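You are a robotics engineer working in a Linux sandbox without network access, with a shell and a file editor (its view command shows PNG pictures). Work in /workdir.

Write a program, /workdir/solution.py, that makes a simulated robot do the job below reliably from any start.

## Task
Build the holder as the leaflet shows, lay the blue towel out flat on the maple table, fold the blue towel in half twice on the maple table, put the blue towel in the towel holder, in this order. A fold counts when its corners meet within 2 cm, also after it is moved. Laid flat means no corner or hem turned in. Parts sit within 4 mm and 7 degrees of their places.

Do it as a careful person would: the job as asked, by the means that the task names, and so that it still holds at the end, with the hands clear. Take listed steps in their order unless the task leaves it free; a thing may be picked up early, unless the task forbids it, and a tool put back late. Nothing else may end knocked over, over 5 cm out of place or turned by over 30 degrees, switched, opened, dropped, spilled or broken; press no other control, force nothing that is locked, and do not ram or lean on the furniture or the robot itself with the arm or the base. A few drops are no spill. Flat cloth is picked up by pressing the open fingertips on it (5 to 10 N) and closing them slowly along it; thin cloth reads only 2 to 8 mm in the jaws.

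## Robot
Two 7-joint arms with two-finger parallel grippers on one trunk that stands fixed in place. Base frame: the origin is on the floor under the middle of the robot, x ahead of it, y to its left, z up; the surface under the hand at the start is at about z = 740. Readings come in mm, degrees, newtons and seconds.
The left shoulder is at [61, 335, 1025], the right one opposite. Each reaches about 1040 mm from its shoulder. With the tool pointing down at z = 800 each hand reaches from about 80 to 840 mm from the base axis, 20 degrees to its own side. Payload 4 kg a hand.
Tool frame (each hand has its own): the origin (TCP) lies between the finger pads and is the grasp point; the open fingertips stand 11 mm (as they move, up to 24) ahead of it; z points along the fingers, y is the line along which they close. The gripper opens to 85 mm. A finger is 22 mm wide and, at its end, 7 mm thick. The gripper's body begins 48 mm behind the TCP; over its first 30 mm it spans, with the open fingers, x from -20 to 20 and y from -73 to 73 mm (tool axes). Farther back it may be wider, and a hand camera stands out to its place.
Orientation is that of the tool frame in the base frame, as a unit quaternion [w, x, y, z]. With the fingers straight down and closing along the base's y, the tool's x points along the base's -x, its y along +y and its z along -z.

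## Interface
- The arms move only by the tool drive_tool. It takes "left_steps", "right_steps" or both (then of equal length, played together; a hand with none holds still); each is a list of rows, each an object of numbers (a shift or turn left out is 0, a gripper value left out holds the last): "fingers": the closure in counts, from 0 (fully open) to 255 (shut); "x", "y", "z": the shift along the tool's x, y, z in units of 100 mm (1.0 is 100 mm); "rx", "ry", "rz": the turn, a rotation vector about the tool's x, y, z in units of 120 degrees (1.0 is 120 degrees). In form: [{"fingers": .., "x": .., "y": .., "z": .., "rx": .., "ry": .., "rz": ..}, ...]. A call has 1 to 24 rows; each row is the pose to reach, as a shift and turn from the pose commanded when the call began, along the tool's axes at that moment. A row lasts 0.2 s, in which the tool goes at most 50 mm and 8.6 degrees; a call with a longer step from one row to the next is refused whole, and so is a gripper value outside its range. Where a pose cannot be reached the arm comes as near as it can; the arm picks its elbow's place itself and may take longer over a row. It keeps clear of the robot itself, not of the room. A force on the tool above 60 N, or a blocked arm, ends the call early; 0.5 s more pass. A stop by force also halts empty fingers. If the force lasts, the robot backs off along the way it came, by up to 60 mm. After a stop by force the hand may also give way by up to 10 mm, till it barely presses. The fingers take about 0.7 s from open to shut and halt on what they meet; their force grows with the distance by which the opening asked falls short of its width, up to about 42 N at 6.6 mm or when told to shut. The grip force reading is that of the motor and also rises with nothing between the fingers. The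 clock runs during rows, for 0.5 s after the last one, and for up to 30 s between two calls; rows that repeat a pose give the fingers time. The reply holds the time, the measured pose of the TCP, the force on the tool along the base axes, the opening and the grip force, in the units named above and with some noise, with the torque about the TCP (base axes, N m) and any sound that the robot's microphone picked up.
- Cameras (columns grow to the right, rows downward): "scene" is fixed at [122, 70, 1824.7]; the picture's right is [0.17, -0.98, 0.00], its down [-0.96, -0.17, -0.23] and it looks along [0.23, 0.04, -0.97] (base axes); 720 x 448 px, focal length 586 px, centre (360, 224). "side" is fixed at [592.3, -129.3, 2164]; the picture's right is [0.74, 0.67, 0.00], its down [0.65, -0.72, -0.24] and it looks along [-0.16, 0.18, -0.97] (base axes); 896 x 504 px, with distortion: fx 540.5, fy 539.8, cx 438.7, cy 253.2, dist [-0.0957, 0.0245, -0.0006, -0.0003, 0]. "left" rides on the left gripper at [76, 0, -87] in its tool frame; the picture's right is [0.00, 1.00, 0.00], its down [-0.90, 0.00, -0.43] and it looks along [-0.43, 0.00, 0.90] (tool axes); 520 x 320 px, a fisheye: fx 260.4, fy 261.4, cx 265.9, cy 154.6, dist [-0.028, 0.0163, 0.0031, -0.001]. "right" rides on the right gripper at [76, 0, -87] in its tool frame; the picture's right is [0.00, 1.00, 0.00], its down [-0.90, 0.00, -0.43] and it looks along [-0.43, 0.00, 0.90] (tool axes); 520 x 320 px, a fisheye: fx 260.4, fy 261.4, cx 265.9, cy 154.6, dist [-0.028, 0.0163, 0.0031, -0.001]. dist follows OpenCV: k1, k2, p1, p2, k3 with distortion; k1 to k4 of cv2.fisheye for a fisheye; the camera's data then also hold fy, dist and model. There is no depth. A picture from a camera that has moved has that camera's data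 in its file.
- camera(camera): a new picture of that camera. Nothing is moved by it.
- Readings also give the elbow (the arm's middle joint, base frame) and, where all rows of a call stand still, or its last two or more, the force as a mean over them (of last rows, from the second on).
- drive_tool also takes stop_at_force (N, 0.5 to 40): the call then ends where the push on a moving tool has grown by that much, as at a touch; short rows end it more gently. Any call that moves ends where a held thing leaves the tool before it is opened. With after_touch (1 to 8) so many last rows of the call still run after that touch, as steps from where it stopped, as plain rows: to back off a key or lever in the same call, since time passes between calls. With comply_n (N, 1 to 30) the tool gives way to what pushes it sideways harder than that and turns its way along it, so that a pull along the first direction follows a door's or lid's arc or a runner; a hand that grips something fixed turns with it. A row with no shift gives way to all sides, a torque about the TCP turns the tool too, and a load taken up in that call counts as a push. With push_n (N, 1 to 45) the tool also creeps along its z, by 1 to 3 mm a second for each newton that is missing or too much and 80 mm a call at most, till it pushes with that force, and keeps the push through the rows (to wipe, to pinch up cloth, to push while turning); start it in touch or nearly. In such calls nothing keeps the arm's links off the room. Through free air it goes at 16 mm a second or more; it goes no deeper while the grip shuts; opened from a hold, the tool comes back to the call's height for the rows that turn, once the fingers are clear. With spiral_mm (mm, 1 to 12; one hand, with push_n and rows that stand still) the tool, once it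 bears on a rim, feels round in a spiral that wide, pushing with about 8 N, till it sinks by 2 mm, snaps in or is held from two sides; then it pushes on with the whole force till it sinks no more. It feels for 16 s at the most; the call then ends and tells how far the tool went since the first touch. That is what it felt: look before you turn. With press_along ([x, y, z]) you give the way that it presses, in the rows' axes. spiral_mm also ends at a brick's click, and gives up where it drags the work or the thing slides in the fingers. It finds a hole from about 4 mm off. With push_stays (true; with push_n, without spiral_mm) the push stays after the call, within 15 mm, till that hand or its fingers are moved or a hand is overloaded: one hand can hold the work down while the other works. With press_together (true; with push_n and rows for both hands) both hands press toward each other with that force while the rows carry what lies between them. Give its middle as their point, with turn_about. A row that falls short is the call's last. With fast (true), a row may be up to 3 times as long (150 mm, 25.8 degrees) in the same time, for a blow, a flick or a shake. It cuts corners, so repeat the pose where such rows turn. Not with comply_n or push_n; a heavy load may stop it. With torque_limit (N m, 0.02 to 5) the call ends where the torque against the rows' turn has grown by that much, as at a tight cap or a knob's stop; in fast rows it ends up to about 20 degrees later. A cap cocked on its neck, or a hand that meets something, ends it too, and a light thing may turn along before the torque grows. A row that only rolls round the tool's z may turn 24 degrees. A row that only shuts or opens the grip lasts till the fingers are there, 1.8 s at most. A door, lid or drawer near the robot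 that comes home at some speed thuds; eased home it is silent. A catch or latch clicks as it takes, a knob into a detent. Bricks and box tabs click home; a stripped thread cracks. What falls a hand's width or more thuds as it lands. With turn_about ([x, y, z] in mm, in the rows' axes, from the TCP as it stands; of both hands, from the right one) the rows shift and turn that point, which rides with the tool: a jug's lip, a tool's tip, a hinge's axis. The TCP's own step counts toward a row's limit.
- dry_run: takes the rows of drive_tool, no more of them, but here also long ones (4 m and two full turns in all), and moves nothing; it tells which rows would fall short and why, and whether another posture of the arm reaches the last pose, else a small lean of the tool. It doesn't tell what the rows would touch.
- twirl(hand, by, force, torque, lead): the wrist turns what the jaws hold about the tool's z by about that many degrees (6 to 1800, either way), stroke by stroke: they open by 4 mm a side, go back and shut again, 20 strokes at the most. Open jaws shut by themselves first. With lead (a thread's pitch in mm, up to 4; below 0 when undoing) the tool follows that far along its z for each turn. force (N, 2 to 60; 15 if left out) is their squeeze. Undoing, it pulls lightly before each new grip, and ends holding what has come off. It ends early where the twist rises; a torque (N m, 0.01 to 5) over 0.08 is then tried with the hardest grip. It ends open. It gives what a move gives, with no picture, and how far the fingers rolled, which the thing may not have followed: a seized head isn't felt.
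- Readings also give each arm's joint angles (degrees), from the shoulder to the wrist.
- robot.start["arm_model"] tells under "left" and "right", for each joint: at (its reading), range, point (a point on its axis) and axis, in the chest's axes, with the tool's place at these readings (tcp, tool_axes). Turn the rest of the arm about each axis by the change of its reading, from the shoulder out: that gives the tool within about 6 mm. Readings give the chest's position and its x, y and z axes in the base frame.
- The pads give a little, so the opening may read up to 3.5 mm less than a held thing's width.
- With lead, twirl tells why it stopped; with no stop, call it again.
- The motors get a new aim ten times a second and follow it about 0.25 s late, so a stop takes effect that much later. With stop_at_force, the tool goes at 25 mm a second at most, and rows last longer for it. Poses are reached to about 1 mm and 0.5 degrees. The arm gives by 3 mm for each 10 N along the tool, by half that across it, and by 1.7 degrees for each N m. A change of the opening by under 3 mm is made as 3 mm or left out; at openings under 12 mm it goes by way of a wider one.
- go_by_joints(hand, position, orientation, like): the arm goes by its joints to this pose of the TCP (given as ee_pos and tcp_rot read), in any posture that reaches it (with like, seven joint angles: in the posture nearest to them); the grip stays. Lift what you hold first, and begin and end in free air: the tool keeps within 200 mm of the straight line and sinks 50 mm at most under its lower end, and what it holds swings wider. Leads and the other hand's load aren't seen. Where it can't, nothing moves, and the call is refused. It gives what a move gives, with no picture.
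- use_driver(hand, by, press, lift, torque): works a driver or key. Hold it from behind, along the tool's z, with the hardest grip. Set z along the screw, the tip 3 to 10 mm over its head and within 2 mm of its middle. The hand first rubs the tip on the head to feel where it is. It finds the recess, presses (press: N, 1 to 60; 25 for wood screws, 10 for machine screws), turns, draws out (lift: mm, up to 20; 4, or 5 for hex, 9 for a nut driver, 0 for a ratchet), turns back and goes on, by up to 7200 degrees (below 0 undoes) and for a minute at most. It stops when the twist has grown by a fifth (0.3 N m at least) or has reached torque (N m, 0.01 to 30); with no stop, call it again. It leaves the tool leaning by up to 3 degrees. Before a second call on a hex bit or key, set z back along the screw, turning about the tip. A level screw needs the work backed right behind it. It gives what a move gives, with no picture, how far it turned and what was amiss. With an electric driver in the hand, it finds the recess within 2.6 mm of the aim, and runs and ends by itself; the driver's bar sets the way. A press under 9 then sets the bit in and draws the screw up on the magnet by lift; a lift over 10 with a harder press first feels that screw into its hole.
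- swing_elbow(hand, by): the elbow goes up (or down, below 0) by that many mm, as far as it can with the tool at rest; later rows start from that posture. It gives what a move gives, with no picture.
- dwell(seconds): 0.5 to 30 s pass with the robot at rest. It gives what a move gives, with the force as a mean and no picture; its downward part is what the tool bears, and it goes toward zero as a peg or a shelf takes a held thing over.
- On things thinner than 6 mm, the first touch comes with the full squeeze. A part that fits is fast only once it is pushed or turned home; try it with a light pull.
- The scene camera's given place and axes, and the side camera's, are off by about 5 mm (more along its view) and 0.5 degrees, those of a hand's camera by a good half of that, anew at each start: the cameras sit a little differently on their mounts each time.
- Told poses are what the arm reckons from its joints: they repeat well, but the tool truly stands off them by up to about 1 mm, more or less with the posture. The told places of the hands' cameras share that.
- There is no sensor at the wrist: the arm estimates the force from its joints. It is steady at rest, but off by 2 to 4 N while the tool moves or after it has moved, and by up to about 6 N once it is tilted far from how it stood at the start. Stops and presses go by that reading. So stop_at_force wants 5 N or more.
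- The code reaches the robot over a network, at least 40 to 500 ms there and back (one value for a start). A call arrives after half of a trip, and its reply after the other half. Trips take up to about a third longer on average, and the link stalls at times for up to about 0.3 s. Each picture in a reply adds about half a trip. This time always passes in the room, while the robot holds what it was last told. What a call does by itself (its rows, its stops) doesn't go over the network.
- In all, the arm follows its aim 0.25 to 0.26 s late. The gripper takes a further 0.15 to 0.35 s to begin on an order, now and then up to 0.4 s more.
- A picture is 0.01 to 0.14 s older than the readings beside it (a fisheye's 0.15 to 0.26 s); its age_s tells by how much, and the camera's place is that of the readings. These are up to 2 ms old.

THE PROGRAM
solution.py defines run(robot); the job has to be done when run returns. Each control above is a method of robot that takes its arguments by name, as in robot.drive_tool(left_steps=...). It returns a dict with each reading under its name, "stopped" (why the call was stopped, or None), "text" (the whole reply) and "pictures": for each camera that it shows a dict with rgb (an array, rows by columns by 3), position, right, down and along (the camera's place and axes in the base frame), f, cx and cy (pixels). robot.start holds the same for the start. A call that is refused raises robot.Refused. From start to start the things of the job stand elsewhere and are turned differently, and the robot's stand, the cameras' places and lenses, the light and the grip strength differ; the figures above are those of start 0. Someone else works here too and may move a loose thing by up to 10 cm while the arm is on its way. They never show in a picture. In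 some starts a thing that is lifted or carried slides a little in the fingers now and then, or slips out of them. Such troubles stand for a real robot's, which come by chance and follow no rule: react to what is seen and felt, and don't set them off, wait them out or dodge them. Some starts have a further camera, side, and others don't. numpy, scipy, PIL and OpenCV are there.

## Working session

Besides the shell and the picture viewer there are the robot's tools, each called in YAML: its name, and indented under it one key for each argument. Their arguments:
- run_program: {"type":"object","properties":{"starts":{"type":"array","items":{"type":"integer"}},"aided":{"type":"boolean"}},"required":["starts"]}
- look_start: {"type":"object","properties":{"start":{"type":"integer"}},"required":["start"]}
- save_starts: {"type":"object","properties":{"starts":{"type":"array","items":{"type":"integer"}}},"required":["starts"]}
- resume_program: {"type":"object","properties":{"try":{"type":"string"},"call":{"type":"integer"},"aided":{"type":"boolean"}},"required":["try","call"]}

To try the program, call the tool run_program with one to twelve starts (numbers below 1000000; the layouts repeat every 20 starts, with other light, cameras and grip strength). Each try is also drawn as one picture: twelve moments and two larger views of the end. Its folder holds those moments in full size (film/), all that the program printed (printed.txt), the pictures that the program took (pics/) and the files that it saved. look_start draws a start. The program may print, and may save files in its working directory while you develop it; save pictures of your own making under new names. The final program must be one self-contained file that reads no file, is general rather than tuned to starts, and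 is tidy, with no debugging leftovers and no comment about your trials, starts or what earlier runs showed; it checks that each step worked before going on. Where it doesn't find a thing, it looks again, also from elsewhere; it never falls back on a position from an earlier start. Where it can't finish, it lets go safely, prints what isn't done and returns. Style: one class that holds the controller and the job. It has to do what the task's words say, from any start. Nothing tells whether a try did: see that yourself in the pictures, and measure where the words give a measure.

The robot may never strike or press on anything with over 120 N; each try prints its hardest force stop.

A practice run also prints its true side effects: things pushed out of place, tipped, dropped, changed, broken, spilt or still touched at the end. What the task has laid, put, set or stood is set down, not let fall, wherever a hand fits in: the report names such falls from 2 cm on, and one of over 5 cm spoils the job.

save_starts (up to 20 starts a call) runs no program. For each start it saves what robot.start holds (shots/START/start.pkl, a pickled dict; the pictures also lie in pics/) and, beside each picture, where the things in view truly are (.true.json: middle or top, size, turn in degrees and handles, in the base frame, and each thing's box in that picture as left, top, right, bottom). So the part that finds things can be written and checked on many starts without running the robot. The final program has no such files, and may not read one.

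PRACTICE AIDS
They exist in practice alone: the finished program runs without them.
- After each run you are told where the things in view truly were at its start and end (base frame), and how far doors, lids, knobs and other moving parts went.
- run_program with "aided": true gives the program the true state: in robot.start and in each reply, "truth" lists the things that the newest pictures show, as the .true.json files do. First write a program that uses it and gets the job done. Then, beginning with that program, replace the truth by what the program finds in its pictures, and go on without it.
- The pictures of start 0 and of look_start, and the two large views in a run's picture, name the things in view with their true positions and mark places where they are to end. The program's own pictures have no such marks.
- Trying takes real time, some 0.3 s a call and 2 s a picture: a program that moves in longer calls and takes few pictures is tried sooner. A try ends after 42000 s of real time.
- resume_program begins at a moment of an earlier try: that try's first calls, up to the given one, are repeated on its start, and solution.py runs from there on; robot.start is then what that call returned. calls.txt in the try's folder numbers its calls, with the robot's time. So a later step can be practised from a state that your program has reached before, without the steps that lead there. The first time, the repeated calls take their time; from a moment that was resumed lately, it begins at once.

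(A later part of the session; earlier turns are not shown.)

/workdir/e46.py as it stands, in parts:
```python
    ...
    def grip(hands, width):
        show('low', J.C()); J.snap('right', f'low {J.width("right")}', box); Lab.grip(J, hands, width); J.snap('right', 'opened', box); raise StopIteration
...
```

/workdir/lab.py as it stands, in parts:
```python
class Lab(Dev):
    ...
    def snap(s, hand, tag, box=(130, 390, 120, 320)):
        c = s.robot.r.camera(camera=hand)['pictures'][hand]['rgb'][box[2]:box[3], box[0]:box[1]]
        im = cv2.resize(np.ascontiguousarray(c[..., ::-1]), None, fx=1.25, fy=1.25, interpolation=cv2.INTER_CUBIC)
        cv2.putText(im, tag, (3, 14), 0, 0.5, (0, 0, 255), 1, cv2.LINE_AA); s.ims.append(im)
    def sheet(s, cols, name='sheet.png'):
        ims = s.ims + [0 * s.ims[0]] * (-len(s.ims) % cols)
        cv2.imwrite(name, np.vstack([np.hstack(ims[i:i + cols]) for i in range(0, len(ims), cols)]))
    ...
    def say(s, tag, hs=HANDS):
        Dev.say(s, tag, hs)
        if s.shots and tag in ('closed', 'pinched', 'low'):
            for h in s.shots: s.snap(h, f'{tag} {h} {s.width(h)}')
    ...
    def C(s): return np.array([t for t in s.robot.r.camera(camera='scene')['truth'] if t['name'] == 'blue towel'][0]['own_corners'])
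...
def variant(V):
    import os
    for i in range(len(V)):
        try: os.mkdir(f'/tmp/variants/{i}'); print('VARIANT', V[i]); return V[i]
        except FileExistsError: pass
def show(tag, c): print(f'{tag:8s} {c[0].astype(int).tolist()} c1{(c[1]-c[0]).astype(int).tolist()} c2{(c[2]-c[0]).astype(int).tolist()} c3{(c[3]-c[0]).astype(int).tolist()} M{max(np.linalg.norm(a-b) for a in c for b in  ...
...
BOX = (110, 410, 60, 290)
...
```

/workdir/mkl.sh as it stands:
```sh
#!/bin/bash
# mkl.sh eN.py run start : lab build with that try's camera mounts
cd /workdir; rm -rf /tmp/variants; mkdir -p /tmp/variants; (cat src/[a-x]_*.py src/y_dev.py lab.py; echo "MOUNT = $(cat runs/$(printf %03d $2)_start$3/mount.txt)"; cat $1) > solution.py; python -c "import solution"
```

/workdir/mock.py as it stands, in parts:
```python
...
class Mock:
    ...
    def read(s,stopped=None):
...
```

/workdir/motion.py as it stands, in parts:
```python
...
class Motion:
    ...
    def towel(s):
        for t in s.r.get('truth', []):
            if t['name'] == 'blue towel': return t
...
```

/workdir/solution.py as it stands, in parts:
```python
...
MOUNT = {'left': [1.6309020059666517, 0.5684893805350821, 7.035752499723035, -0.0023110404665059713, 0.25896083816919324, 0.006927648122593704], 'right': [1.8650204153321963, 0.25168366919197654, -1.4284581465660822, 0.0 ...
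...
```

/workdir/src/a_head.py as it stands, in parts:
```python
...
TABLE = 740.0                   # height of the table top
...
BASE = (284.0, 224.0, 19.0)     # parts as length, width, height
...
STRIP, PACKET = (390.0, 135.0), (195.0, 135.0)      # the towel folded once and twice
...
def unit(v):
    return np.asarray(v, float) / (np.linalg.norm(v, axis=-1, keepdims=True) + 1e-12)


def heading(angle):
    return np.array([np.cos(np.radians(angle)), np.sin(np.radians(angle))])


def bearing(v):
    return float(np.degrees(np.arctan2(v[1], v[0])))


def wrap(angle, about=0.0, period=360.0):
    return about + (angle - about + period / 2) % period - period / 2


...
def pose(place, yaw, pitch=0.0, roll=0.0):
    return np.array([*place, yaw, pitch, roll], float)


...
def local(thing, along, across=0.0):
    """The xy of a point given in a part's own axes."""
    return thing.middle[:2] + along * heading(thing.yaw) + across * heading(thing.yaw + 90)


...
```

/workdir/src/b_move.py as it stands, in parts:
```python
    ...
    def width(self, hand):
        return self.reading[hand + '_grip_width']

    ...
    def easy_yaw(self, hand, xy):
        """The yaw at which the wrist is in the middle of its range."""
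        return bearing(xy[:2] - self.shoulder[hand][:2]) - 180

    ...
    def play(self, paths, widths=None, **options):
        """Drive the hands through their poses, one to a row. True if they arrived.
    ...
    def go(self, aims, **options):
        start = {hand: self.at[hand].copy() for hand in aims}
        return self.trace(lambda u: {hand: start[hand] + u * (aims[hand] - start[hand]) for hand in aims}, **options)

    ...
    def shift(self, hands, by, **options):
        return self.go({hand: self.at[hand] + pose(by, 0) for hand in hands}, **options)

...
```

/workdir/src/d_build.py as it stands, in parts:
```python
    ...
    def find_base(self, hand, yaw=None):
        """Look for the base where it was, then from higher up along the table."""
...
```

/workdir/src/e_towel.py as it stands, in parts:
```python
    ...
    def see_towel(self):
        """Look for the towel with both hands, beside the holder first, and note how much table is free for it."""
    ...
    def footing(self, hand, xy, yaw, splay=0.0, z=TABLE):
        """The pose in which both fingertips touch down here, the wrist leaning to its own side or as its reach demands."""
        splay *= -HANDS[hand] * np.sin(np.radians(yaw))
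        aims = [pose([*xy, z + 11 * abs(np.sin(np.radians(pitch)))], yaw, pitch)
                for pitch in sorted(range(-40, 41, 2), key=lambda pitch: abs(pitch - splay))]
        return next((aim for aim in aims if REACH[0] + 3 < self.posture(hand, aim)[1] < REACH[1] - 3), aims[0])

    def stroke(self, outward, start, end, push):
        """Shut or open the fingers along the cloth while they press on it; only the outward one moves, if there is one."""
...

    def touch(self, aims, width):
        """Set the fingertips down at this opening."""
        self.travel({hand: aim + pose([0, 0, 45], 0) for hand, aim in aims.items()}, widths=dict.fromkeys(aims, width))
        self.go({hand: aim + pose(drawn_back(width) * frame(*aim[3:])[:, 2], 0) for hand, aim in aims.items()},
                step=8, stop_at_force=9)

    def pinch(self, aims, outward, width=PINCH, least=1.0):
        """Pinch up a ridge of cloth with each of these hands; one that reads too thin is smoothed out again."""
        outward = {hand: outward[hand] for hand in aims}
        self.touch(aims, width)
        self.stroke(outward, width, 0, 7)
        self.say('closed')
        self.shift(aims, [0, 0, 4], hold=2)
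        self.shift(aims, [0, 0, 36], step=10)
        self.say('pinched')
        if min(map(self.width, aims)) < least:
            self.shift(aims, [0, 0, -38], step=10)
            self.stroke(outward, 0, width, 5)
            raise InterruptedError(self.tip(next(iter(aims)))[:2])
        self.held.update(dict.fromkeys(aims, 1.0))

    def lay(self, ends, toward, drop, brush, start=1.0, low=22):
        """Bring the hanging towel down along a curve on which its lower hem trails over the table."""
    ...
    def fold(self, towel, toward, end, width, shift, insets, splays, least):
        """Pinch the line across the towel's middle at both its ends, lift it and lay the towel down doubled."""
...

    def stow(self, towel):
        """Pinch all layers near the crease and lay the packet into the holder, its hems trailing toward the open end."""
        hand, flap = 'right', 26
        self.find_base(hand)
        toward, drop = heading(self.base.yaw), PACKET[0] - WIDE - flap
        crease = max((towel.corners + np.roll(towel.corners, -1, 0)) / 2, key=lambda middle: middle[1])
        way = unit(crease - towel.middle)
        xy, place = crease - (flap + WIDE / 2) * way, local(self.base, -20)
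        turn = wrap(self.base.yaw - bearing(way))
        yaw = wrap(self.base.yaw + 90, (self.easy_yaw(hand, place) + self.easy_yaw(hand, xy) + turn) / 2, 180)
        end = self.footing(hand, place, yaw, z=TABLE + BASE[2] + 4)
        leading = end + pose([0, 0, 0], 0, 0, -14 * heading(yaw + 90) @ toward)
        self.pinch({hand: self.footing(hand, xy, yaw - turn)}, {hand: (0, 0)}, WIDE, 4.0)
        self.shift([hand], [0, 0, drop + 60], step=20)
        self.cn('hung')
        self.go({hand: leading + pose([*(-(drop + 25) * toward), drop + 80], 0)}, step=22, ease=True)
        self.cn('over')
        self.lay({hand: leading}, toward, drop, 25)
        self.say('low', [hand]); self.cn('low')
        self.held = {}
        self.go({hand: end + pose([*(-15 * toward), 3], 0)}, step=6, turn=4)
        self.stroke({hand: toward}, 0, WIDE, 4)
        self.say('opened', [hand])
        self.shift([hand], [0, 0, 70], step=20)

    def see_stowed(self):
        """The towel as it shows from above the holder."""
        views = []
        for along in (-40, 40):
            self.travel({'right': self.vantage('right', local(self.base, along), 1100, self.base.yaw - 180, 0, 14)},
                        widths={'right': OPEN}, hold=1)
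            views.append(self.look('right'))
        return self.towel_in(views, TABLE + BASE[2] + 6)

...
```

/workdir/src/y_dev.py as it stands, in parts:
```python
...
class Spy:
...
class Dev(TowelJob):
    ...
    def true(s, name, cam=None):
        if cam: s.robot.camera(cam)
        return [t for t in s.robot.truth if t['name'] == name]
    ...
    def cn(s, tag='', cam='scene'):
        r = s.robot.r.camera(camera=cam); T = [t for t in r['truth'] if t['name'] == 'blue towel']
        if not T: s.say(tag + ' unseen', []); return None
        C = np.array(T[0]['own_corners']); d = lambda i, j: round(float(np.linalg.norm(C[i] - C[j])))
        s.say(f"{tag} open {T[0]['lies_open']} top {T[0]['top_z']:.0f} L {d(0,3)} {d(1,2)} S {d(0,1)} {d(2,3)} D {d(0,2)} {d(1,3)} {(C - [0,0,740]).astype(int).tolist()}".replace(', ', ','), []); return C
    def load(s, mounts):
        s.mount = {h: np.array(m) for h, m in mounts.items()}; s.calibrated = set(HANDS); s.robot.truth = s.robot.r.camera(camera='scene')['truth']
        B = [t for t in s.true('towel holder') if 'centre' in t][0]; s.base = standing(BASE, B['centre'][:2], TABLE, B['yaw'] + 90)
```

View /workdir/runs/070_start153/sheet.png

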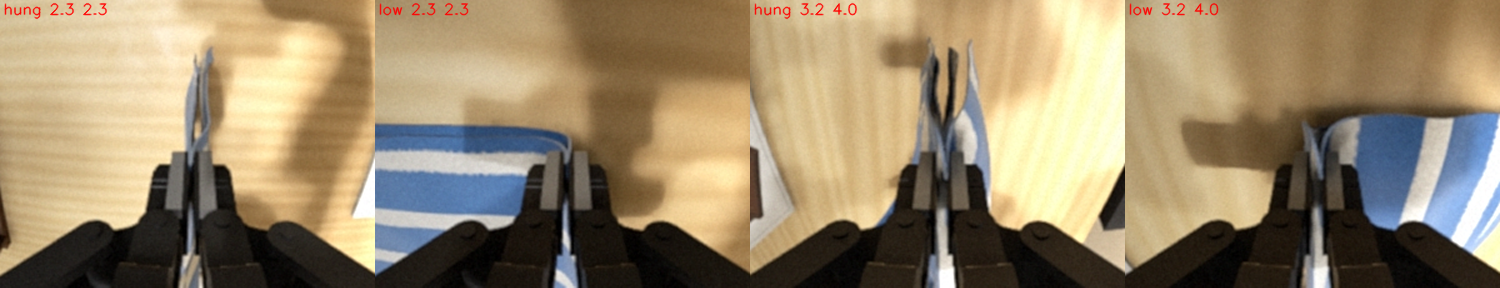

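```bash
cd /workdir; cat runs/070_start153/say.txt; cat src/d_build.py
```

```text
SEE p2 stray 6 sides [269. 391. 274. 392.] mid [395. 264.] | open 1.0 top 750 L 388 390 S 273 270 D 479 470 [[532,66,1],[259,75,1],[267,465,6],[537,454,1]] #6 t368(15) 
closed #11 t394(156)  l: [516.2 259.4 741.5] F[-0.3, 0.1, 6.6] w2.3 r: [271.  269.  742.4] F[-0.5, 0.8, 6.5] w2.3
pinched #13 t397(174)  l: [515.1 259.7 778.8] F[1.1, 0.3, -1.5] w2.3 r: [270.8 266.6 776.5] F[-1.0, 0.2, -1.7] w2.3
low #17 t409(249)  l: [521.  336.7 749.9] F[1.0, 0.0, 1.1] w2.3 r: [275.3 338.  752.7] F[-2.6, 1.9, 4.7] w2.3
SEE p4 stray 8 sides [281. 194. 276. 192.] mid [401. 252.] | open 0.5 top 757 L 11 11 S 272 274 D 280 266 [[543,158,3],[271,157,2],[263,164,1],[537,167,1]] #25 t423(283) 
closed #30 t444(395)  l: [399.8 325.1 743.7] F[1.7, -1.1, 6.4] w3.6 r: [401.3 186.2 744.5] F[-0.7, 2.7, 6.3] w4.0
pinched #32 t447(432)  l: [399.6 325.1 781.6] F[1.5, -1.8, -2.3] w3.2 r: [400.7 184.9 781. ] F[-1.0, 1.7, -2.0] w4.0
low #36 t457(565)  l: [439.8 325.7 750.7] F[-0.1, -3.6, 2.6] w3.2 r: [440.8 183.6 750.8] F[-2.2, 0.6, 3.4] w4.0
SEE p6 stray 14 sides [153. 193. 135. 194.] mid [399. 259.] | open 0.27 top 772 L 20 26 S 11 7 D 22 26 [[339,176,1],[337,166,5],[318,183,2],[323,188,1]] #46 t473(660) 

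    # ------------------------------------------------------------------ building the holder

    def slat_place(self, name):
        """Where a slat belongs on the base as last seen."""
        base, top = self.base, TABLE + BASE[2]
        if name == 'cross':
            return standing(CROSS, local(base, NOTCH_OFFSET), top, base.yaw + 90)
        return standing(SIDE, local(base, 0, GROOVE_OFFSET if name == 'left' else -GROOVE_OFFSET), top - GROOVE[2], base.yaw)

    def see_base(self, views):
        """Find the base in the views, and with it the mount of a camera not yet calibrated. True if it was found."""
        view = views[-1]
        guesses = [(self.base.middle[:2], self.base.yaw)] if self.base else []
        for xy, yaw in chain(guesses, oblongs(overhead(view, view.walnut, TABLE + BASE[2]), BASE, 20, 0.4)):
            known, mount = self.base, self.mount[view.hand]
            self.base = standing(BASE, xy, TABLE, yaw)
            slats = [self.slat_place(name) for name in self.seated]
            if self.fit(self.base, views, slats, view.hand not in self.calibrated, (9, 9, 9, 6, 6, 4, 3, 2.5, 2.5)) > 0.7:
                return True
            self.base, self.mount[view.hand] = known, mount
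            for other in views:
                self.aim(other)
        return False

    def find_base(self, hand, yaw=None):
        """Look for the base where it was, then from higher up along the table."""
        places = [(np.array([380.0, y]), 1180) for y in (-200, -50, -350, 150)]
        self.use(hand)
        for xy, height in ([(self.base.middle[:2], 1060)] if self.base else []) + places:
            for _ in range(2):
                self.travel({hand: self.vantage(hand, xy, height, yaw)}, hold=1)
                if not self.see_base([self.look(hand)]):
                    break
                if height < 1100 and np.linalg.norm(self.base.middle[:2] - xy) < 30:
                    return
                xy, height = self.base.middle[:2], 1060
        raise RuntimeError('the base of the holder was not found')

    def calibrate(self, hand):
        """Learn how the hand's camera sits from views of the base with the hand turned and shifted."""
        for _ in range(3):
            self.find_base(hand)
            views = []
            for yaw, across in ((-260, 0), (-180, 80), (-180, -80), (-100, 0)):
                aim = self.vantage(hand, local(self.base, 0, across), 1035, self.base.yaw + yaw)
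                if self.reaches(hand, aim):
                    self.travel({hand: aim}, hold=1)
                    views.append(self.look(hand))
            if self.see_base(views):
                self.calibrated.add(hand)
                return
        raise RuntimeError('a camera could not be calibrated')

    def inspect(self, slat):
        """Three views across a slat, from the hand that is nearer to it."""
        hand, xy = 'left' if slat.middle[1] > 0 else 'right', slat.middle[:2]
        self.use(hand)
        yaw = wrap(slat.yaw - 90, self.easy_yaw(hand, xy), 180)
        views = []
        for slant in (-21, 0, 21):
            self.travel({hand: self.vantage(hand, xy, 1030, yaw, slant, 14)}, widths={hand: OPEN}, hold=1)
            views.append(self.look(hand))
        return views

    def find_slat(self, size, near):
        """Look for a slat of this size near a place, then all along the table. Gives it and the others seen."""
        for spot in (near, *(np.array([380.0, y]) for y in (500, 300, 100, -100, -300))):
            hand = 'left' if spot[1] > 0 else 'right'
            self.use(hand)
            self.travel({hand: self.vantage(hand, spot, 1150, -180)}, widths={hand: OPEN}, hold=1)
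            slats = self.see_slats([self.look(hand)]) or [standing(size, spot, TABLE, 0)]
            guess = min(slats, key=lambda slat: np.linalg.norm(slat.middle[:2] - spot))
            for _ in range(3):
                slats = self.see_slats(self.inspect(guess))
                slat = min((slat for slat in slats if slat.size == size), default=None,
                           key=lambda slat: np.linalg.norm(slat.middle[:2] - near) - 400 * slat.score)
                if slat is None:
                    break
                if np.linalg.norm((slat.middle - guess.middle)[:2]) < 45 and abs(wrap(slat.yaw - guess.yaw, 0, 180)) < 20:
                    return slat, [other for other in slats if other is not slat]
                guess = slat
        raise RuntimeError('a slat was not found')

    def stand(self, size):
        """Where on the base the left hand leaves a slat for the right one."""
        return standing(size, local(self.base, 0, 50), TABLE + BASE[2], self.base.yaw)

    def plan(self, hand, slat, name, along=0.0):
        """The most upright grip on the slat's faces with which the hand brings it to its seat, else to the stand."""
        goals = [(name, False)] + [(name, True)] * (name == 'cross') if (hand, name) != ('left', 'right') else []
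        for goals in (goals, [('stand', False)] * (hand == 'left')):
            for pitch, yaw, (goal, turned) in product(sorted(range(-36, 29, 2), key=abs), (-180, 0), goals):
                plan = SimpleNamespace(grip=pose([along, 0, slat.size[2] / 2 - BITE], yaw, pitch), size=slat.size,
                                       goal=goal, turned=turned)
                tilts = (-6, 6) if goal in HANDS else (0,)
                aims = [self.holding(hand, thing, plan.grip) + pose([0, 0, up], 0, tilt)
                        for thing, some in ((slat, (0,)), (self.target(plan), tilts))
                        for up, tilt in product((-5, max(0, CARRY - foot(thing))), some)]
                if all(self.reaches(hand, aim, 5) and abs(self.posture(hand, aim)[0] - 180 - aim[3]) < 162 for aim in aims):
                    return plan
        return None

    def target(self, plan):
        seat = self.stand(plan.size) if plan.goal == 'stand' else self.slat_place(plan.goal)
        return standing(seat.size, seat.middle[:2], foot(seat), seat.yaw + 180 * plan.turned)

    def grasp(self, hand, thing, grip, width, depth):
        """Move in along the fingers and close on a slat that is this wide. True if the hand has it."""
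        aim = self.holding(hand, thing, grip)
        back = pose(-frame(*aim[3:])[:, 2], 0)
        self.travel({hand: aim + (depth + 14) * back}, widths={hand: min(width + 14, OPEN)})
        if not self.go({hand: aim}, step=8, stop_at_force=10):
            self.go({hand: self.at[hand] + 3 * back})
        if np.linalg.norm(self.at[hand][:3] - aim[:3]) < 8:
            self.grip([hand], 0)
            if abs(self.width(hand) - width) < 4.5:
                self.held[hand] = width - 6
                return True
        self.let_go(hand, width)
        return False

    def let_go(self, hand, width=SIDE[1]):
        self.grip([hand], min(width + 14, OPEN))
        self.shift([hand], -(BITE + 25) * self.axes(hand)[:, 2], step=25)

    def lift(self, hand, thing):
        """Raise a grasped slat to where it clears the others and the towel."""
        self.shift([hand], [0, 0, CARRY - foot(thing)], step=14, ease=True)

    def crowding(self, slat, others):
        """The direction in which a lying slat has to move for the fingers to fit beside it, if any."""
        across = heading(slat.yaw + 90)
        for side, other in product((1, -1), others):
            beside = slat.middle[:2] + side * np.outer(np.arange(0, slat.size[2] / 2 + 42, 4), across)
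            if other.axes[2, 2] > 0.7 and inside(other, beside, 6).any():
                return -side * across
        return None

    def nudge(self, hand, slat, toward):
        """Press on the slat, on its upper edge if it stands steeply, and drag it."""
        steep = abs(slat.axes[2, 2]) > 0.6
        spot = slat.middle + slat.axes @ (np.sign(slat.axes[2]) * slat.size / 2 * [0, 1, steep])
        aim = pose(spot + [*(4 * toward * steep), 0], wrap(slat.yaw, self.easy_yaw(hand, spot), 180))
        self.travel({hand: aim + pose([0, 0, 20], 0)}, widths={hand: 0})
        self.go({hand: aim - pose([0, 0, 10], 0)}, step=4, stop_at_force=6)
        self.shift([hand], [*(toward * (70 if steep else 45)), 0], step=3, push_n=8 if steep else 12)
        self.shift([hand], [0, 0, 40])

    def turn_upright(self, giver, taker, slat, name, end):
        """Pick a lying slat up by its edges and pass it to the other hand. Gives that hand's plan."""
        side, face = 1 if taker == 'left' else -1, np.sign(slat.axes[2, 1])
        meeting = standing(slat.size, (410, self.base.middle[1] + 215), CARRY,
                           20 * side + 90 * (1 + face * side), 0, 45 * face)
        depth = 4 + drawn_back(slat.size[2])
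        for along, pitch, yaw in product((32 * end, -32 * end), sorted(range(-20, 21, 4), key=abs), (-180, 0)):
            edges = pose([along, -face * depth, 0], yaw, pitch, -90 * face * np.cos(np.radians(yaw)))
            plan = self.plan(taker, meeting, name, -along)
            if plan and all(self.reaches(giver, self.holding(giver, thing, edges), -35) for thing in (slat, meeting)):
                break
        else:
            return None
        if not self.grasp(giver, slat, edges, slat.size[2], depth):
            return None
        self.lift(giver, slat)
        self.go({giver: self.holding(giver, meeting, edges)}, step=30, ease=True)
        taken = self.grasp(taker, meeting, plan.grip, SIDE[1], BITE + 25)
        if not taken:
            self.go({giver: self.holding(giver, standing(slat.size, meeting.middle[:2], TABLE - 2, meeting.yaw, 0, 90 * face), edges)},
                    step=8, stop_at_force=9)
        self.let_go(giver, slat.size[2])
        self.use(taker)
        return plan if taken else None

    def approach(self, hand, plan):
        """Carry the held slat to the base, and see where the base is now."""
        over = standing(plan.size, local(self.base, 45, 135), CARRY, self.target(plan).yaw)
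        self.go({hand: self.holding(hand, over, plan.grip)}, step=35, ease=True, hold=1)
        if not self.see_base([self.look(hand)]):
            self.find_base(hand, self.at[hand][3])
        self.say(f'base {self.base.middle[:2]} {self.base.yaw:.2f}', [hand])

    def seat_slat(self, hand, plan):
        """Lower the held slat into its place by feel. True if it is there."""
        seat = self.target(plan)
        depth = rim = {'cross': 48.0, 'stand': 0.0}.get(plan.goal, GROOVE[2])

        def aim(along, across, height, tilt=0.0):
            xy = local(seat, along + seat.size[2] / 2 * np.sin(np.radians(tilt)), across)
            return self.holding(hand, standing(seat.size, xy, foot(seat) + rim + height, seat.yaw, tilt), plan.grip)

        def lower(along, across=0.0, end=-depth - 3):
            """Come down at this offset till the slat bears, and tell how far under the rim that is."""
            self.go({hand: aim(along, across, end)}, step=4, stop_at_force=9)
            return aim(0, 0, 0)[2] - self.tip(hand)[2]

        def hop(sunk, along):
            self.play({hand: [self.at[hand] + pose([0, 0, 2], 0), aim(along, 0, 2 - sunk)]})
            return lower(along)

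        if plan.goal == 'stand':
            self.go({hand: aim(0, 0, 30)}, step=30, ease=True)
            lower(0, 0, -12)
            return True
        aside = 17 * np.sign((self.base.middle - seat.middle)[:2] @ heading(seat.yaw + 90))
        self.go({hand: aim(7, aside, 30)}, step=30, ease=True)
        for lead, wide in ((1, 3.5), (-1, 5.0), (1, 7.0), (-1, 9.0)):
            # Setting the slat down beside its seat levels it in the fingers and gives the rim's height.
            rim -= lower(7 * lead, aside, -14)
            self.say(f'rim {rim:.1f}', [hand])
            self.shift([hand], [0, 0, 4])
            sweep = np.interp(np.arange(15), [0, 7, 12, 14], [-wide, wide, -wide, 0])
            if plan.goal == 'cross':
                self.play({hand: [aim(7 * lead, -wide, 3), *(aim(7 * lead, across, -3.5) for across in sweep)]})
                sunk = lower(7 * lead)
                self.say(f'swept {sunk:.1f}', [hand])
                offsets = SEARCH if sunk > 16 else ()
            else:
                back, tilt = -lead * 3 * wide, lead * 6
                self.play({hand: [aim(back, -wide, 3, tilt), *(aim(back, across, -3.5, tilt) for across in sweep),
                                  aim(back, 0, -8, tilt), aim(back / 2, 0, -8, tilt), aim(0, 0, -8, tilt),
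                                  aim(lead, 0, -8, tilt / 2)]})
                sunk = lower(lead)
                self.say(f'swept {sunk:.1f}', [hand])
                offsets = lead * np.arange(3.5, 14, 2.5) if sunk > 3 else ()
            for along in offsets:
                if sunk < depth - 2.5:
                    sunk = hop(sunk, along)
                    self.say(f'hop {along} {sunk:.1f}', [hand])
            if sunk >= depth - 2.5:
                return True
            self.shift([hand], [0, 0, sunk + 12], step=10)
            self.go({hand: aim(-7 * lead, aside, 10)})
        lower(0, aside, -14)
        return False

    def pick_slat(self, name, slat, others, misses):
        """Take the slat as it stands or lies, or else move it to lie better. Gives the hand that has it and its plan."""
        hand, other = ('left', 'right') if slat.middle[1] > 120 else ('right', 'left')
        on_base = inside(self.base, slat.middle[:2])
        away = self.crowding(slat, others + [self.slat_place(seated) for seated in self.seated])
        self.use(hand)
        if slat.axes[2, 2] > 0.96 and misses % 3 < 2:
            plan = self.plan(hand, slat, name)
            if not plan or not self.grasp(hand, slat, plan.grip, SIDE[1], BITE):
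                return hand, None
            if on_base and slat.size == SIDE:
                self.shift([hand], [0, 0, TABLE + BASE[2] + 30 - foot(slat)], step=14, ease=True)
            else:
                self.lift(hand, slat)
                self.approach(hand, plan)
            return hand, plan
        if abs(slat.axes[2, 2]) < 0.6 and away is None and misses % 3 < 2:
            plan = self.turn_upright(hand, other, slat, name, (-1) ** misses)
            if plan:
                self.approach(other, plan)
            return other, plan
        rising = slat.axes[:2, 2] * np.sign(slat.axes[2, 2])
        if away is None and 0.1 < abs(slat.axes[2, 2]) < 0.98:
            away = -unit(rising)
        elif away is None:
            away = heading(wrap(slat.yaw, 0, 180) - 90 * np.sign(slat.middle[1] - self.base.middle[1] - 200))
        self.nudge(hand, slat, away)
        return hand, None

    def install(self, name):
        """Bring a slat to its seat, wherever it stands or has fallen."""
        size, near, misses, passed = self.slat_place(name).size, np.array([380.0, 540.0]), 0, False
        for _ in range(16):
            if passed or inside(self.base, near, 40):
                self.find_base('right')
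            slat, others = (self.stand(size), []) if passed else self.find_slat(size, near)
            misses = misses + 1 if np.linalg.norm(slat.middle[:2] - near) < 6 and not passed else 0
            near, passed = slat.middle[:2], False
            try:
                hand, plan = self.pick_slat(name, slat, others, misses)
                if plan:
                    there = self.seat_slat(hand, plan)
                    near, misses, passed = self.tip(hand)[:2], -1, plan.goal == 'stand'
                    self.let_go(hand)
                    if there and not passed:
                        return self.seated.append(name)
            except InterruptedError as slip:
                near, misses = slip.args[0], -1
                self.say('SLIPPED')
                self.set_down()
        raise RuntimeError('a slat did not go into its place')

    def build_holder(self):
        for hand in ('right', 'left'):
            self.calibrate(hand)
        for name in ('right', 'left', 'cross'):
            self.install(name)
```

```bash
cd /workdir; ls runs/070_start153 runs/070_start153/film; nproc; for s in 152 153 154; do tail -n 2 runs/058_start$s/say.txt | cut -c1-200; done; cat > t23.py <<'E'
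import pickle,sys,cv2,numpy as np,glob
fs=sorted(glob.glob(sys.argv[1]))[-int(sys.argv[2]):]
ims=[cv2.resize(pickle.load(open(f,'rb'))['rgb'][...,::-1],None,fx=1.5,fy=1.5,interpolation=cv2.INTER_CUBIC) for f in fs]
cv2.imwrite('v/a.png',np.hstack(ims))
E
python t23.py 'runs/070_start153/p0*.pkl' 2
```

```text
runs/070_start153:
calls.txt
film
film.png
log.txt
p001_left_seetowel.pkl
p002_right_seetowel.pkl
p003_left_seetowel.pkl
p004_right_seetowel.pkl
p005_left_seetowel.pkl
p006_right_seetowel.pkl
pics
printed.txt
say.txt
sheet.png
solution.py

runs/070_start153/film:
00_56s.png
01_85s.png
02_104s.png
03_131s.png
04_160s.png
05_201s.png
06_239s.png
07_301s.png
08_356s.png
09_400s.png
10_447s.png
11_475s.png
2
STOWED #314 t679(1930) 
SEE p61 stray 13 sides [146. 186. 135. 173.] mid [ 355. -237.] | open 0.24 top 796 L 8 12 S 21 6 D 13 17 [[257,-193,24],[272,-178,25],[262,-182,20],[258,-186,21]] #319 t686(1939) 
STOWED #235 t501(1646) 
SEE p41 stray 16 sides [168. 141. 167. 141.] mid [ 376. -102.] | open 0.22 top 801 L 6 18 S 29 11 D 14 28 [[320,-20,23],[348,-16,27],[332,-13,20],[321,-14,21]] #240 t508(1655) 
STOWED #240 t522(1629) 
SEE p41 stray 10 sides [210. 149. 179. 144.] mid [ 309. -195.] | open 0.26 top 800 L 32 20 S 49 27 D 58 25 [[208,-156,18],[247,-128,28],[243,-110,20],[223,-128,20]] #245 t529(1639) 
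```

View /workdir/v/a.png

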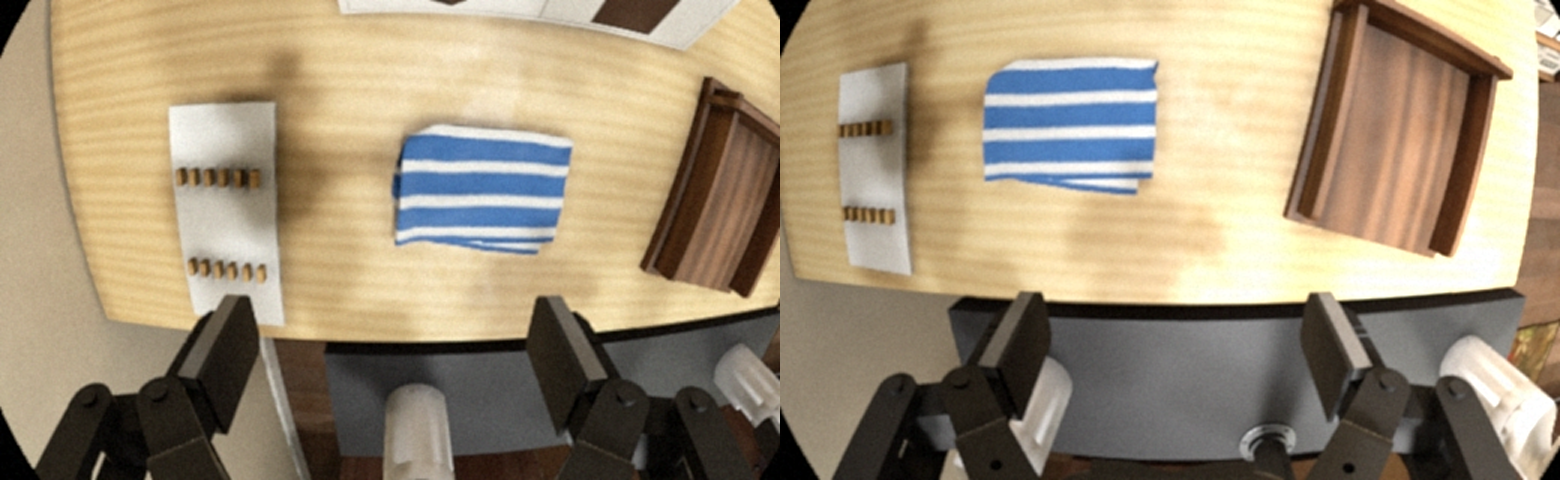

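```bash
cd /workdir; for s in $(seq 152 163); do echo "== $s"; grep -B1 -A12 PACKET runs/058_start$s/say.txt | grep -E "SEE|pinched|SLIP" | sed -e 's/mid \[[^]]*\]//' -e 's/#.*)//' | cut -c1-190; done; sed -n 60,188p lab.py | grep -n "def " 
```

```text
== 152
SEE p58 stray 11 sides [204. 140. 193. 135.]  | open 0.26 top 766 L 12 7 S 22 14 D 25 11 [[364,67,2],[349,82,6],[346,85,1],[354,73,1]]  
pinched   l: [341.1 559.2 960.4] F[-0.8, 0.0, -0.4] w85.2 r: [405.5 207.  778.9] F[0.1, 1.3, -2.0] w6.8
SEE p61 stray 13 sides [146. 186. 135. 173.]  | open 0.24 top 796 L 8 12 S 21 6 D 13 17 [[257,-193,24],[272,-178,25],[262,-182,20],[258,-186,21]]  
== 153
SEE p38 stray 13 sides [139. 196. 135. 206.]  | open 0.27 top 772 L 11 7 S 30 21 D 31 21 [[359,180,1],[341,203,6],[336,201,1],[349,184,1]]  
pinched   l: [339.4 559.6 960.2] F[1.0, 0.4, 0.0] w85.1 r: [407.3 321.6 781.3] F[-1.3, 1.2, 1.0] w10.1
SEE p41 stray 16 sides [168. 141. 167. 141.]  | open 0.22 top 801 L 6 18 S 29 11 D 14 28 [[320,-20,23],[348,-16,27],[332,-13,20],[321,-14,21]]  
== 154
SEE p38 stray 12 sides [204. 141. 198. 138.]  | open 0.27 top 773 L 24 11 S 52 39 D 46 41 [[402,60,1],[359,88,6],[360,78,1],[399,84,1]]  
pinched   l: [341.1 559.8 959. ] F[1.1, -0.6, 0.2] w85.3 r: [408.4 210.6 781.7] F[0.4, 0.8, 0.3] w7.3
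SEE p41 stray 10 sides [210. 149. 179. 144.]  | open 0.26 top 800 L 32 20 S 49 27 D 58 25 [[208,-156,18],[247,-128,28],[243,-110,20],[223,-128,20]]  
== 155
SEE p40 stray 12 sides [196. 137. 182. 138.]  | open 0.25 top 770 L 10 3 S 25 13 D 23 15 [[366,8,5],[349,26,2],[352,26,1],[360,16,2]]  
pinched   l: [338.5 559.2 958.8] F[0.1, 0.7, 0.6] w85.1 r: [409.2 140.5 778.6] F[-1.4, -1.0, -1.9] w5.3
SEE p43 stray 9 sides [122. 149. 129. 142.]  | open 0.18 top 795 L 9 15 S 24 2 D 12 16 [[240,-193,24],[259,-179,21],[245,-183,20],[244,-185,21]]  
== 156
SEE p128 stray 11 sides [202. 144. 184. 136.]  | open 0.27 top 769 L 18 12 S 21 14 D 31 10 [[374,86,3],[360,101,4],[349,104,1],[357,92,2]]  
pinched   l: [339.8 559.9 959.5] F[-0.8, 1.3, 0.6] w85.1 r: [412.3 223.4 781.9] F[1.5, 0.0, -0.5] w5.3
SEE p131 stray 8 sides [168. 142. 181. 142.]  | open 0.24 top 800 L 19 34 S 23 6 D 16 34 [[271,-115,23],[292,-106,25],[258,-106,20],[259,-100,22]]  
== 157
== 158
== 159
SEE p44 stray 12 sides [198. 143. 196. 137.]  | open 0.26 top 774 L 11 8 S 18 9 D 18 14 [[358,109,4],[348,124,5],[355,126,1],[361,120,3]]  
pinched   l: [340.  559.1 959.8] F[-0.9, -0.3, 0.1] w85.2 r: [412.7 246.4 780.9] F[-0.5, 1.3, -0.2] w6.8
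SEE p47 stray 12 sides [146. 179. 142. 165.]  | open 0.23 top 793 L 7 14 S 21 10 D 9 23 [[292,-102,24],[310,-91,23],[300,-100,20],[295,-108,22]]  
== 160
SEE p38 stray 8 sides [199. 143. 192. 138.]  | open 0.26 top 763 L 22 10 S 22 9 D 29 11 [[365,76,3],[349,91,5],[340,90,1],[344,82,1]]  
pinched   l: [340.3 559.8 960. ] F[0.8, 0.7, -0.8] w84.7 r: [408.  210.4 777.2] F[-1.8, 0.8, -0.2] w11.2
SEE p41 stray 23 sides [227. 176. 222.  99.]  | open 0.27 top 830 L 127 89 S 46 40 D 125 84 [[284,-239,20],[286,-193,24],[225,-129,15],[261,-115,6]]  
== 161
SEE p36 stray 9 sides [196. 135. 184. 138.]  | open 0.25 top 782 L 9 8 S 14 12 D 21 7 [[358,88,2],[350,99,3],[349,107,1],[356,97,1]]  
pinched   l: [342.2 559.2 959.3] F[0.5, 1.0, -2.1] w85.1 r: [408.8 218.6 781.1] F[0.6, 1.2, 0.8] w5.5
SEE p39 stray 14 sides [193. 148. 135. 134.]  | open 0.2 top 807 L 2 117 S 17 118 D 117 17 [[292,-126,22],[308,-132,24],[259,-238,30],[293,-125,20]]  
== 162
SEE p38 stray 14 sides [136. 200. 138. 204.]  | open 0.26 top 772 L 16 12 S 26 21 D 37 12 [[346,72,1],[333,94,3],[332,106,1],[343,88,1]]  
pinched   l: [341.5 560.  960.6] F[1.2, -0.7, 0.9] w85.1 r: [405.8 210.3 780.2] F[-0.5, -0.9, -0.6] w4.9
SEE p41 stray 16 sides [194. 126. 168. 158.]  | open 0.24 top 793 L 43 44 S 24 33 D 31 36 [[270,-135,20],[291,-124,22],[276,-165,20],[308,-156,22]]  
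== 163
SEE p38 stray 14 sides [209. 137. 190. 141.]  | open 0.27 top 775 L 25 9 S 40 40 D 45 35 [[389,72,2],[356,94,7],[350,95,1],[390,97,1]]  
pinched   l: [338.8 559.9 958.5] F[0.6, -0.7, -1.3] w85.2 r: [407.5 223.1 779.2] F[-0.3, 0.1, -0.8] w5.2
SEE p41 stray 17 sides [152. 145. 157. 135.]  | open 0.2 top 805 L 15 18 S 26 34 D 38 20 [[261,-163,24],[285,-154,28],[289,-138,20],[274,-169,20]]  
2:def stretch(J, by=8):
6:def strip_aims(J, c, dy, inset, far=112, splay=28):
9:def moved(a, b):
12:def onefold(J, t, inset=64, shift=3, width=82, hand='left', brush=70):
23:def scoop_pose(xy, u, yaw, roll, width, z=TABLE):
28:def uturn(J, flap=18, W=82, inset=64, roll=14, back=8, push=4, gain=0):
47:def scoop(J, t, W=50, roll=48, pin=100):
61:def lshut(J, hand, n, a, b, rows=4):
64:def facefold(J, d=50, W=70, shut=36, bite=28, roll=43, gap=30, reopen=60, lean=40, out=40):
71:    def slide(a, b, push):
83:    def curve(s):
91:def pull(J, by):
94:def endfold(J, d=44, outside=6, tilt=2, out=30, inset=62, push=7, low=10, extra=0):
102:    def curve(s):
110:def rel(J, tag):
115:def rehang(J, t, W=50, roll=48, pin=100, bite=27, keep=0.8, shake=0, side=0):
```

```bash
cd /workdir; cat mock.py | head -70; cat t14.py; python - <<'E'
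import json,glob
for s in range(100,120):
    f=glob.glob(f'shots/{s}/pics/*scene*.true.json') or glob.glob(f'shots/{s%20}/pics/*scene*.true.json')
    if not f: continue
    T=json.load(open(f[0])); T=T if isinstance(T,list) else T.get('things',T)
    B=[t for t in T if t['name']=='towel holder' and 'centre' in t]
    print(s%20,[round(v) for v in B[0]['centre'][:2]],round(B[0]['yaw']+90), end=' | ')
E
```

```text
"""Kinematic stand-in for smoke tests: python mock.py layout [layout...]"""
import sys,os,pickle,json,glob,numpy as np,cv2,importlib.util,io,contextlib,traceback
from scipy.spatial.transform import Rotation as Ro
sp=importlib.util.spec_from_file_location('sol','/workdir/solution.py'); S=importlib.util.module_from_spec(sp); sp.loader.exec_module(S)
class Mock:
    class Refused(Exception): pass
    def __init__(s,n):
        st=pickle.load(open(f'/workdir/shots/{n}/start.pkl','rb')); T={}
        for f in glob.glob(f'/workdir/shots/{n}/**/*.true.json',recursive=True):
            j=json.load(open(f))
            for t in (j if isinstance(j,list) else j['things']):
                if 'centre' in t: T[(t['name'],tuple(t['centre']))]=t
        s.T=list(T.values()); s.P={}
        for i,t in enumerate(s.T):
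            sz={'towel holder':S.BASE,'side slat':S.SIDE,'cross slat':S.CROSS,'slat board':(290,140,12)}.get(t['name'])
            if sz: s.P[i]=S.standing(sz,t['centre'][:2],752 if sz[1]==10 else 740,t['yaw']+90)
            if t['name']=='towel holder': s.base=s.P[i]
        s.towel=S.standing((392,275,2),(390,[t for t in s.T if t['name']=='blue towel'][0]['centre'][1]),740,88)
        s.H={h:dict(p=np.array(st[h+'_ee_pos']),R=np.diag([-1.,1,-1]),w=85.,yaw=0.,held=None) for h in S.HANDS}
        for h in S.HANDS: s.H[h]['R']=S.frame(-180); s.H[h]['yaw']=-180.
        s.t=0; s.calls=0; s.pics=0; s.start=s.read(); s.start['truth']=s.truth()
    def truth(s):
        for i,p in s.P.items(): s.T[i]=dict(s.T[i],centre=p.middle.round().tolist(),yaw=p.yaw-90,tilt=0)
        return s.T
    def read(s,stopped=None):
        r={'stopped':stopped,'text':'','clock':s.t,'chest position':[0,0,1025]}
        for h,H in s.H.items():
            sh=np.array([61,335 if h=='left' else -335,1025]); w=H['p']-309*H['R'][:,2]; q=S.bearing(w-sh)-180-H['yaw']
            far=np.linalg.norm(w-sh); lean=np.degrees(np.arccos((w-sh)[2]/far)-np.arccos(np.clip((421**2+far**2-314**2)/(842*far),-1,1)))
            if s.calls>3 and lean<3: print('   MOCK lean',h,round(lean),H['p'].round(),s.calls)
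            if s.calls>3 and (abs(q)>178 or not 262<np.linalg.norm(w-sh)<712): print('   MOCK reach',h,round(q),round(np.linalg.norm(w-sh)),H['p'].round())
            r.update({h+'_ee_pos':H['p'].tolist(),h+'_tcp_rot':np.roll(Ro.from_matrix(H['R']).as_quat(),1).tolist(),h+'_grip_width':H['w'],h+'_contact_force':[0,0,0],h+'_elbow':sh.tolist(),h+'_joint angles':[0,20,0,0,0,0]+[q if h=='left' else -q]})
        return r
    def dwell(s,seconds): s.t+=seconds; return s.read()
    def drive_tool(s,stop_at_force=None,push_n=None,**k):
        stopped=None; s.calls+=1
        for h,H in s.H.items():
            rows=k.get(h+'_steps')
            if not rows: continue
            assert 1<=len(rows)<=24; p0,R0=H['p'].copy(),H['R'].copy()
            for r in rows:
                p=p0+R0@np.array([r['x'],r['y'],r['z']])*100; R=R0@Ro.from_rotvec(np.array([r['rx'],r['ry'],r['rz']])*120,degrees=True).as_matrix()
                if np.linalg.norm(p-H['p'])>50.01*(3 if k.get('fast') else 1) or S.angle_between(R,H['R'])>8.61*(3 if k.get('fast') else 1): raise s.Refused(f'step {np.linalg.norm(p-H["p"])} {S.angle_between(R,H["R"])}')
                H['p'],H['R']=p,R; H['yaw']=S.wrap(Ro.from_matrix(R*[-1,1,-1]).as_euler('ZXY',degrees=True)[0],H['yaw']); tip=p+24*R[:,2]
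                if 'fingers' in r:
                    H['w']=85*(1-r['fingers']/255)
                    if H['w']>11: H['held']=None
                    elif H['held'] is None:
                        for P in s.P.values():
                            if P.size[1]==10 and np.linalg.norm((P.middle-tip)[:2])<8 and tip[2]<815: H['held']=(P,tip[2]-P.middle[2]); H['rel']=R.T@P.axes
                    H['w']=10. if H['held'] else max(H['w'],2.5 if s.towel.size[0]>200 else 6)
                if H['held']:
                    P,dz=H['held']; P.middle=tip-[0,0,dz]; P.axes=R@H['rel']; P.yaw=S.bearing(P.axes[:,0]); d=(P.middle-s.base.middle)@s.base.axes
                    if stop_at_force:
                        floor=(747 if np.hypot(d[0],abs(d[1])-98)<2 else 753 if abs(abs(d[1])-98)<2 else 759) if P.size==S.SIDE else (759 if np.hypot(d[0]-110,d[1])<2 else 783 if abs(d[0]-110)<2 else 807)
                        e=floor-(P.middle[2]-P.size[2]/2)
                        if e>0: H['p'][2]+=e; P.middle[2]+=e; stopped='force'; break
            if h=='right' and abs(H['w']-30)<0.1 and H['p'][2]<780 and 'fingers' in rows[0]:
                m=(s.H['left']['p']+H['p'])[:2]/2
                s.towel=S.standing((392,135,2),m-[56,0],740,90) if s.towel.size[1]>200 else S.standing((195,135,2),m-[0,75],740,90)
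            if push_n and h=='right' and s.towel.size[0]<200 and S.inside(s.base,H['p'][:2]): s.towel=S.standing((195,135,2),S.local(s.base,-18),760,s.base.yaw)
            if push_n: H['p'][2]+=20*S.inside(s.base,H['p'][:2])+742-(H['p']+24*H['R'][:,2])[2]
        s.t+=0.2*max(len(k.get(h+'_steps',[])) for h in S.HANDS)+0.7
        return s.read(stopped)
    def camera(s,camera):
        s.pics+=1
        if camera not in s.H: return {'pictures':{camera:{}},'truth':s.truth()}
        H=s.H[camera]; R=H['R']; A=R@np.array([[0,1,0],[-0.9015,0,-0.4328],[-0.4328,0,0.9015]]).T; o=H['p']+R@[76,0,-87]
        x,y=np.meshgrid((np.arange(520)-260)/260,(np.arange(320)-160)/260); a=np.hypot(x,y)+1e-9; D=np.dstack([x/a*np.sin(a),y/a*np.sin(a),np.cos(a)])@A.T
        at=lambda z:o+D*((z-o[2])/np.minimum(D[...,2],-1e-3))[...,None]
from tc import *
ims=[]
for run,st,i in eval(sys.argv[1]):
    J=job(run,int(st)); fs=sorted(glob.glob(f'runs/{run:03d}_start{st}/p*.pkl'))
    for h in HANDS:
        f=[f for f in fs if h in f][0]; J.develop(h,pickle.load(open(f,'rb')))
    fs=[f for f in fs if 'seetowel' in f][2*i:2*i+2]
    cs=[pickle.load(open(f,'rb')) for f in fs]; vs=[J.develop(h,c) for h,c in zip(HANDS,cs)]; t=J.towel_in(vs)
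    T=[x for x in cs[1].get('truth',[]) if x['name']=='blue towel']; y=t.middle[1]; k=float(sys.argv[2]) if len(sys.argv)>2 else 1.1
    im=show(J,vs,[c['rgb'] for c in cs],t,k=k,yr=(y-240,y+240),xr=(230,640),true=T[0]['own_corners'] if T else None)
    for p in t.outline: im[np.clip(int((640-p[0])*k),0,im.shape[0]-1),np.clip(int((y+240-p[1])*k),0,im.shape[1]-1)]=(0,0,255)
    ims.append(im[:int(408*k),:int(478*k)])
grid(ims,min(len(ims),3))
0 [388, -211] 12 | 1 [401, -213] -18 | 2 [371, -204] -9 | 3 [382, -221] -15 | 4 [399, -226] 26 | 5 [375, -223] 13 | 6 [388, -199] 20 | 7 [353, -201] 1 | 8 [383, -256] -11 | 9 [400, -207] 6 | 10 [401, -218] 1 | 11 [361, -219] 4 | 12 [376, -229] 9 | 13 [407, -124] -13 | 14 [355, -202] -1 | 15 [367, -257] -3 | 16 [393, -196] -9 | 17 [375, -128] 0 | 18 [354, -227] -4 | 19 [386, -159] -1 | 
```

```bash
cd /workdir; grep -il "mesh\|19\.3\|19\.5" *.py | head; python - <<'E'
import re
p='src/e_towel.py'; s=open(p).read()
s=s.replace('''        self.stroke(outward, width, 0, 7)
        self.say('closed')
        self.shift(aims, [0, 0, 4], hold=2)
        self.shift(aims, [0, 0, 36], step=10)
''','''        self.stroke(outward, width, max(0, width - self.GATHER), self.PUSH)
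        self.cn('tent')
        if width > self.GATHER:
            self.shift(aims, [0, 0, self.EASE])
            self.play({hand: [self.at[hand]] * 7 for hand in aims}, dict.fromkeys(aims, np.linspace(width - self.GATHER, -20, 8)[1:]))
        self.say('closed')
        self.cn('closed')
        self.shift(aims, [0, 0, 4], hold=2)
        self.shift(aims, [0, 0, 36], step=10)
''')
s=s.replace('''    def touch(self, aims, width):''','''    GATHER, PUSH, EASE = 99, 7, 4

    def touch(self, aims, width):''')
a=s.index('    def stow(self'); b=s.index('    def see_stowed')
s=s[:a]+'''    def stow(self, towel, flap=15, width=54):
        """Pinch all layers near the first crease and lay the packet into the holder, its hems trailing toward the open end."""
        hand = 'right'
        self.find_base(hand)
        toward, drop = heading(self.base.yaw), PACKET[0] - width - flap
        crease = max((towel.corners + np.roll(towel.corners, -1, 0)) / 2, key=lambda middle: middle[1])
        way = unit(crease - towel.middle)
        xy, place = crease - (flap + width / 2) * way, local(self.base, 25)
        turn = wrap(self.base.yaw - bearing(way))
        yaw = wrap(self.base.yaw + 90, (self.easy_yaw(hand, place) + self.easy_yaw(hand, xy) + turn) / 2, 180)
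        end = self.footing(hand, place, yaw, z=TABLE + BASE[2] + 4)
        leading = end + pose([0, 0, 0], 0, 0, -14 * heading(yaw + 90) @ toward)
        self.pinch({hand: self.footing(hand, xy, yaw - turn)}, {hand: way}, width, 4.0)
        self.shift([hand], [0, 0, drop + 75], step=20)
        self.cn('hung')
        self.go({hand: leading + pose([*(-(drop + 40) * toward), drop + 90], 0)}, step=22, ease=True)
        self.cn('over')
        self.lay({hand: leading}, toward, drop + 10, 30)
        self.say('low', [hand]); self.cn('low')
        self.held = {}
        self.go({hand: end + pose([*(-12 * toward), 5], 0)}, step=6, turn=4)
        self.cn('down')
        self.grip([hand], 20)
        self.stroke({hand: 1.5 * toward}, 20, width + 4, 4)
        self.say('opened', [hand]); self.cn('opened')
        self.shift([hand], [0, 0, 70], step=20)

'''+s[b:]
open(p,'w').write(s)
E
cat > e54.py <<'E'
def run(robot):
    W, G, insets = variant([(58, 32, (22, 30)), (48, 30, (22, 30)), (58, 32, (22, 30))])
    J = Lab(Spy(robot)); J.load(MOUNT); t = J.see_towel(); show('start', J.C()); J.cn = lambda tag: (show(tag, J.C()), J.snap('right', f'{tag} {J.width("left")} {J.width("right")}', BOX))
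    J.GATHER = G
    try:
        J.fold(t, np.array([0, 1]), np.array([400, np.mean(J.lane) + 70]), W, 0, (13.5, 13.5), (0, 0), 1.0)
        t = J.see_towel(); show('half', J.C()); print(round(t.stray), t.sides.round(), J.robot.calls)
        J.fold(t, np.array([1, 0]), np.array([440, t.middle[1]]), W, 0, insets, (10, 10), 1.0)
        t = J.see_towel(); show('packet', J.C()); print(round(t.stray), t.sides.round(), J.robot.calls)
        J.stow(t); t = J.see_stowed(); show('stowed', J.C()); print(round(t.stray), t.sides.round(), J.robot.calls)
    finally: J.sheet(5)
    raise SystemError('lab')
E
./mkl.sh e54.py 58 153; grep -n "^BOX" lab.py
```

```text
c1.py
lib0.py
mock.py
solution.py
tc.py
86:BOX = (110, 410, 60, 290)
```

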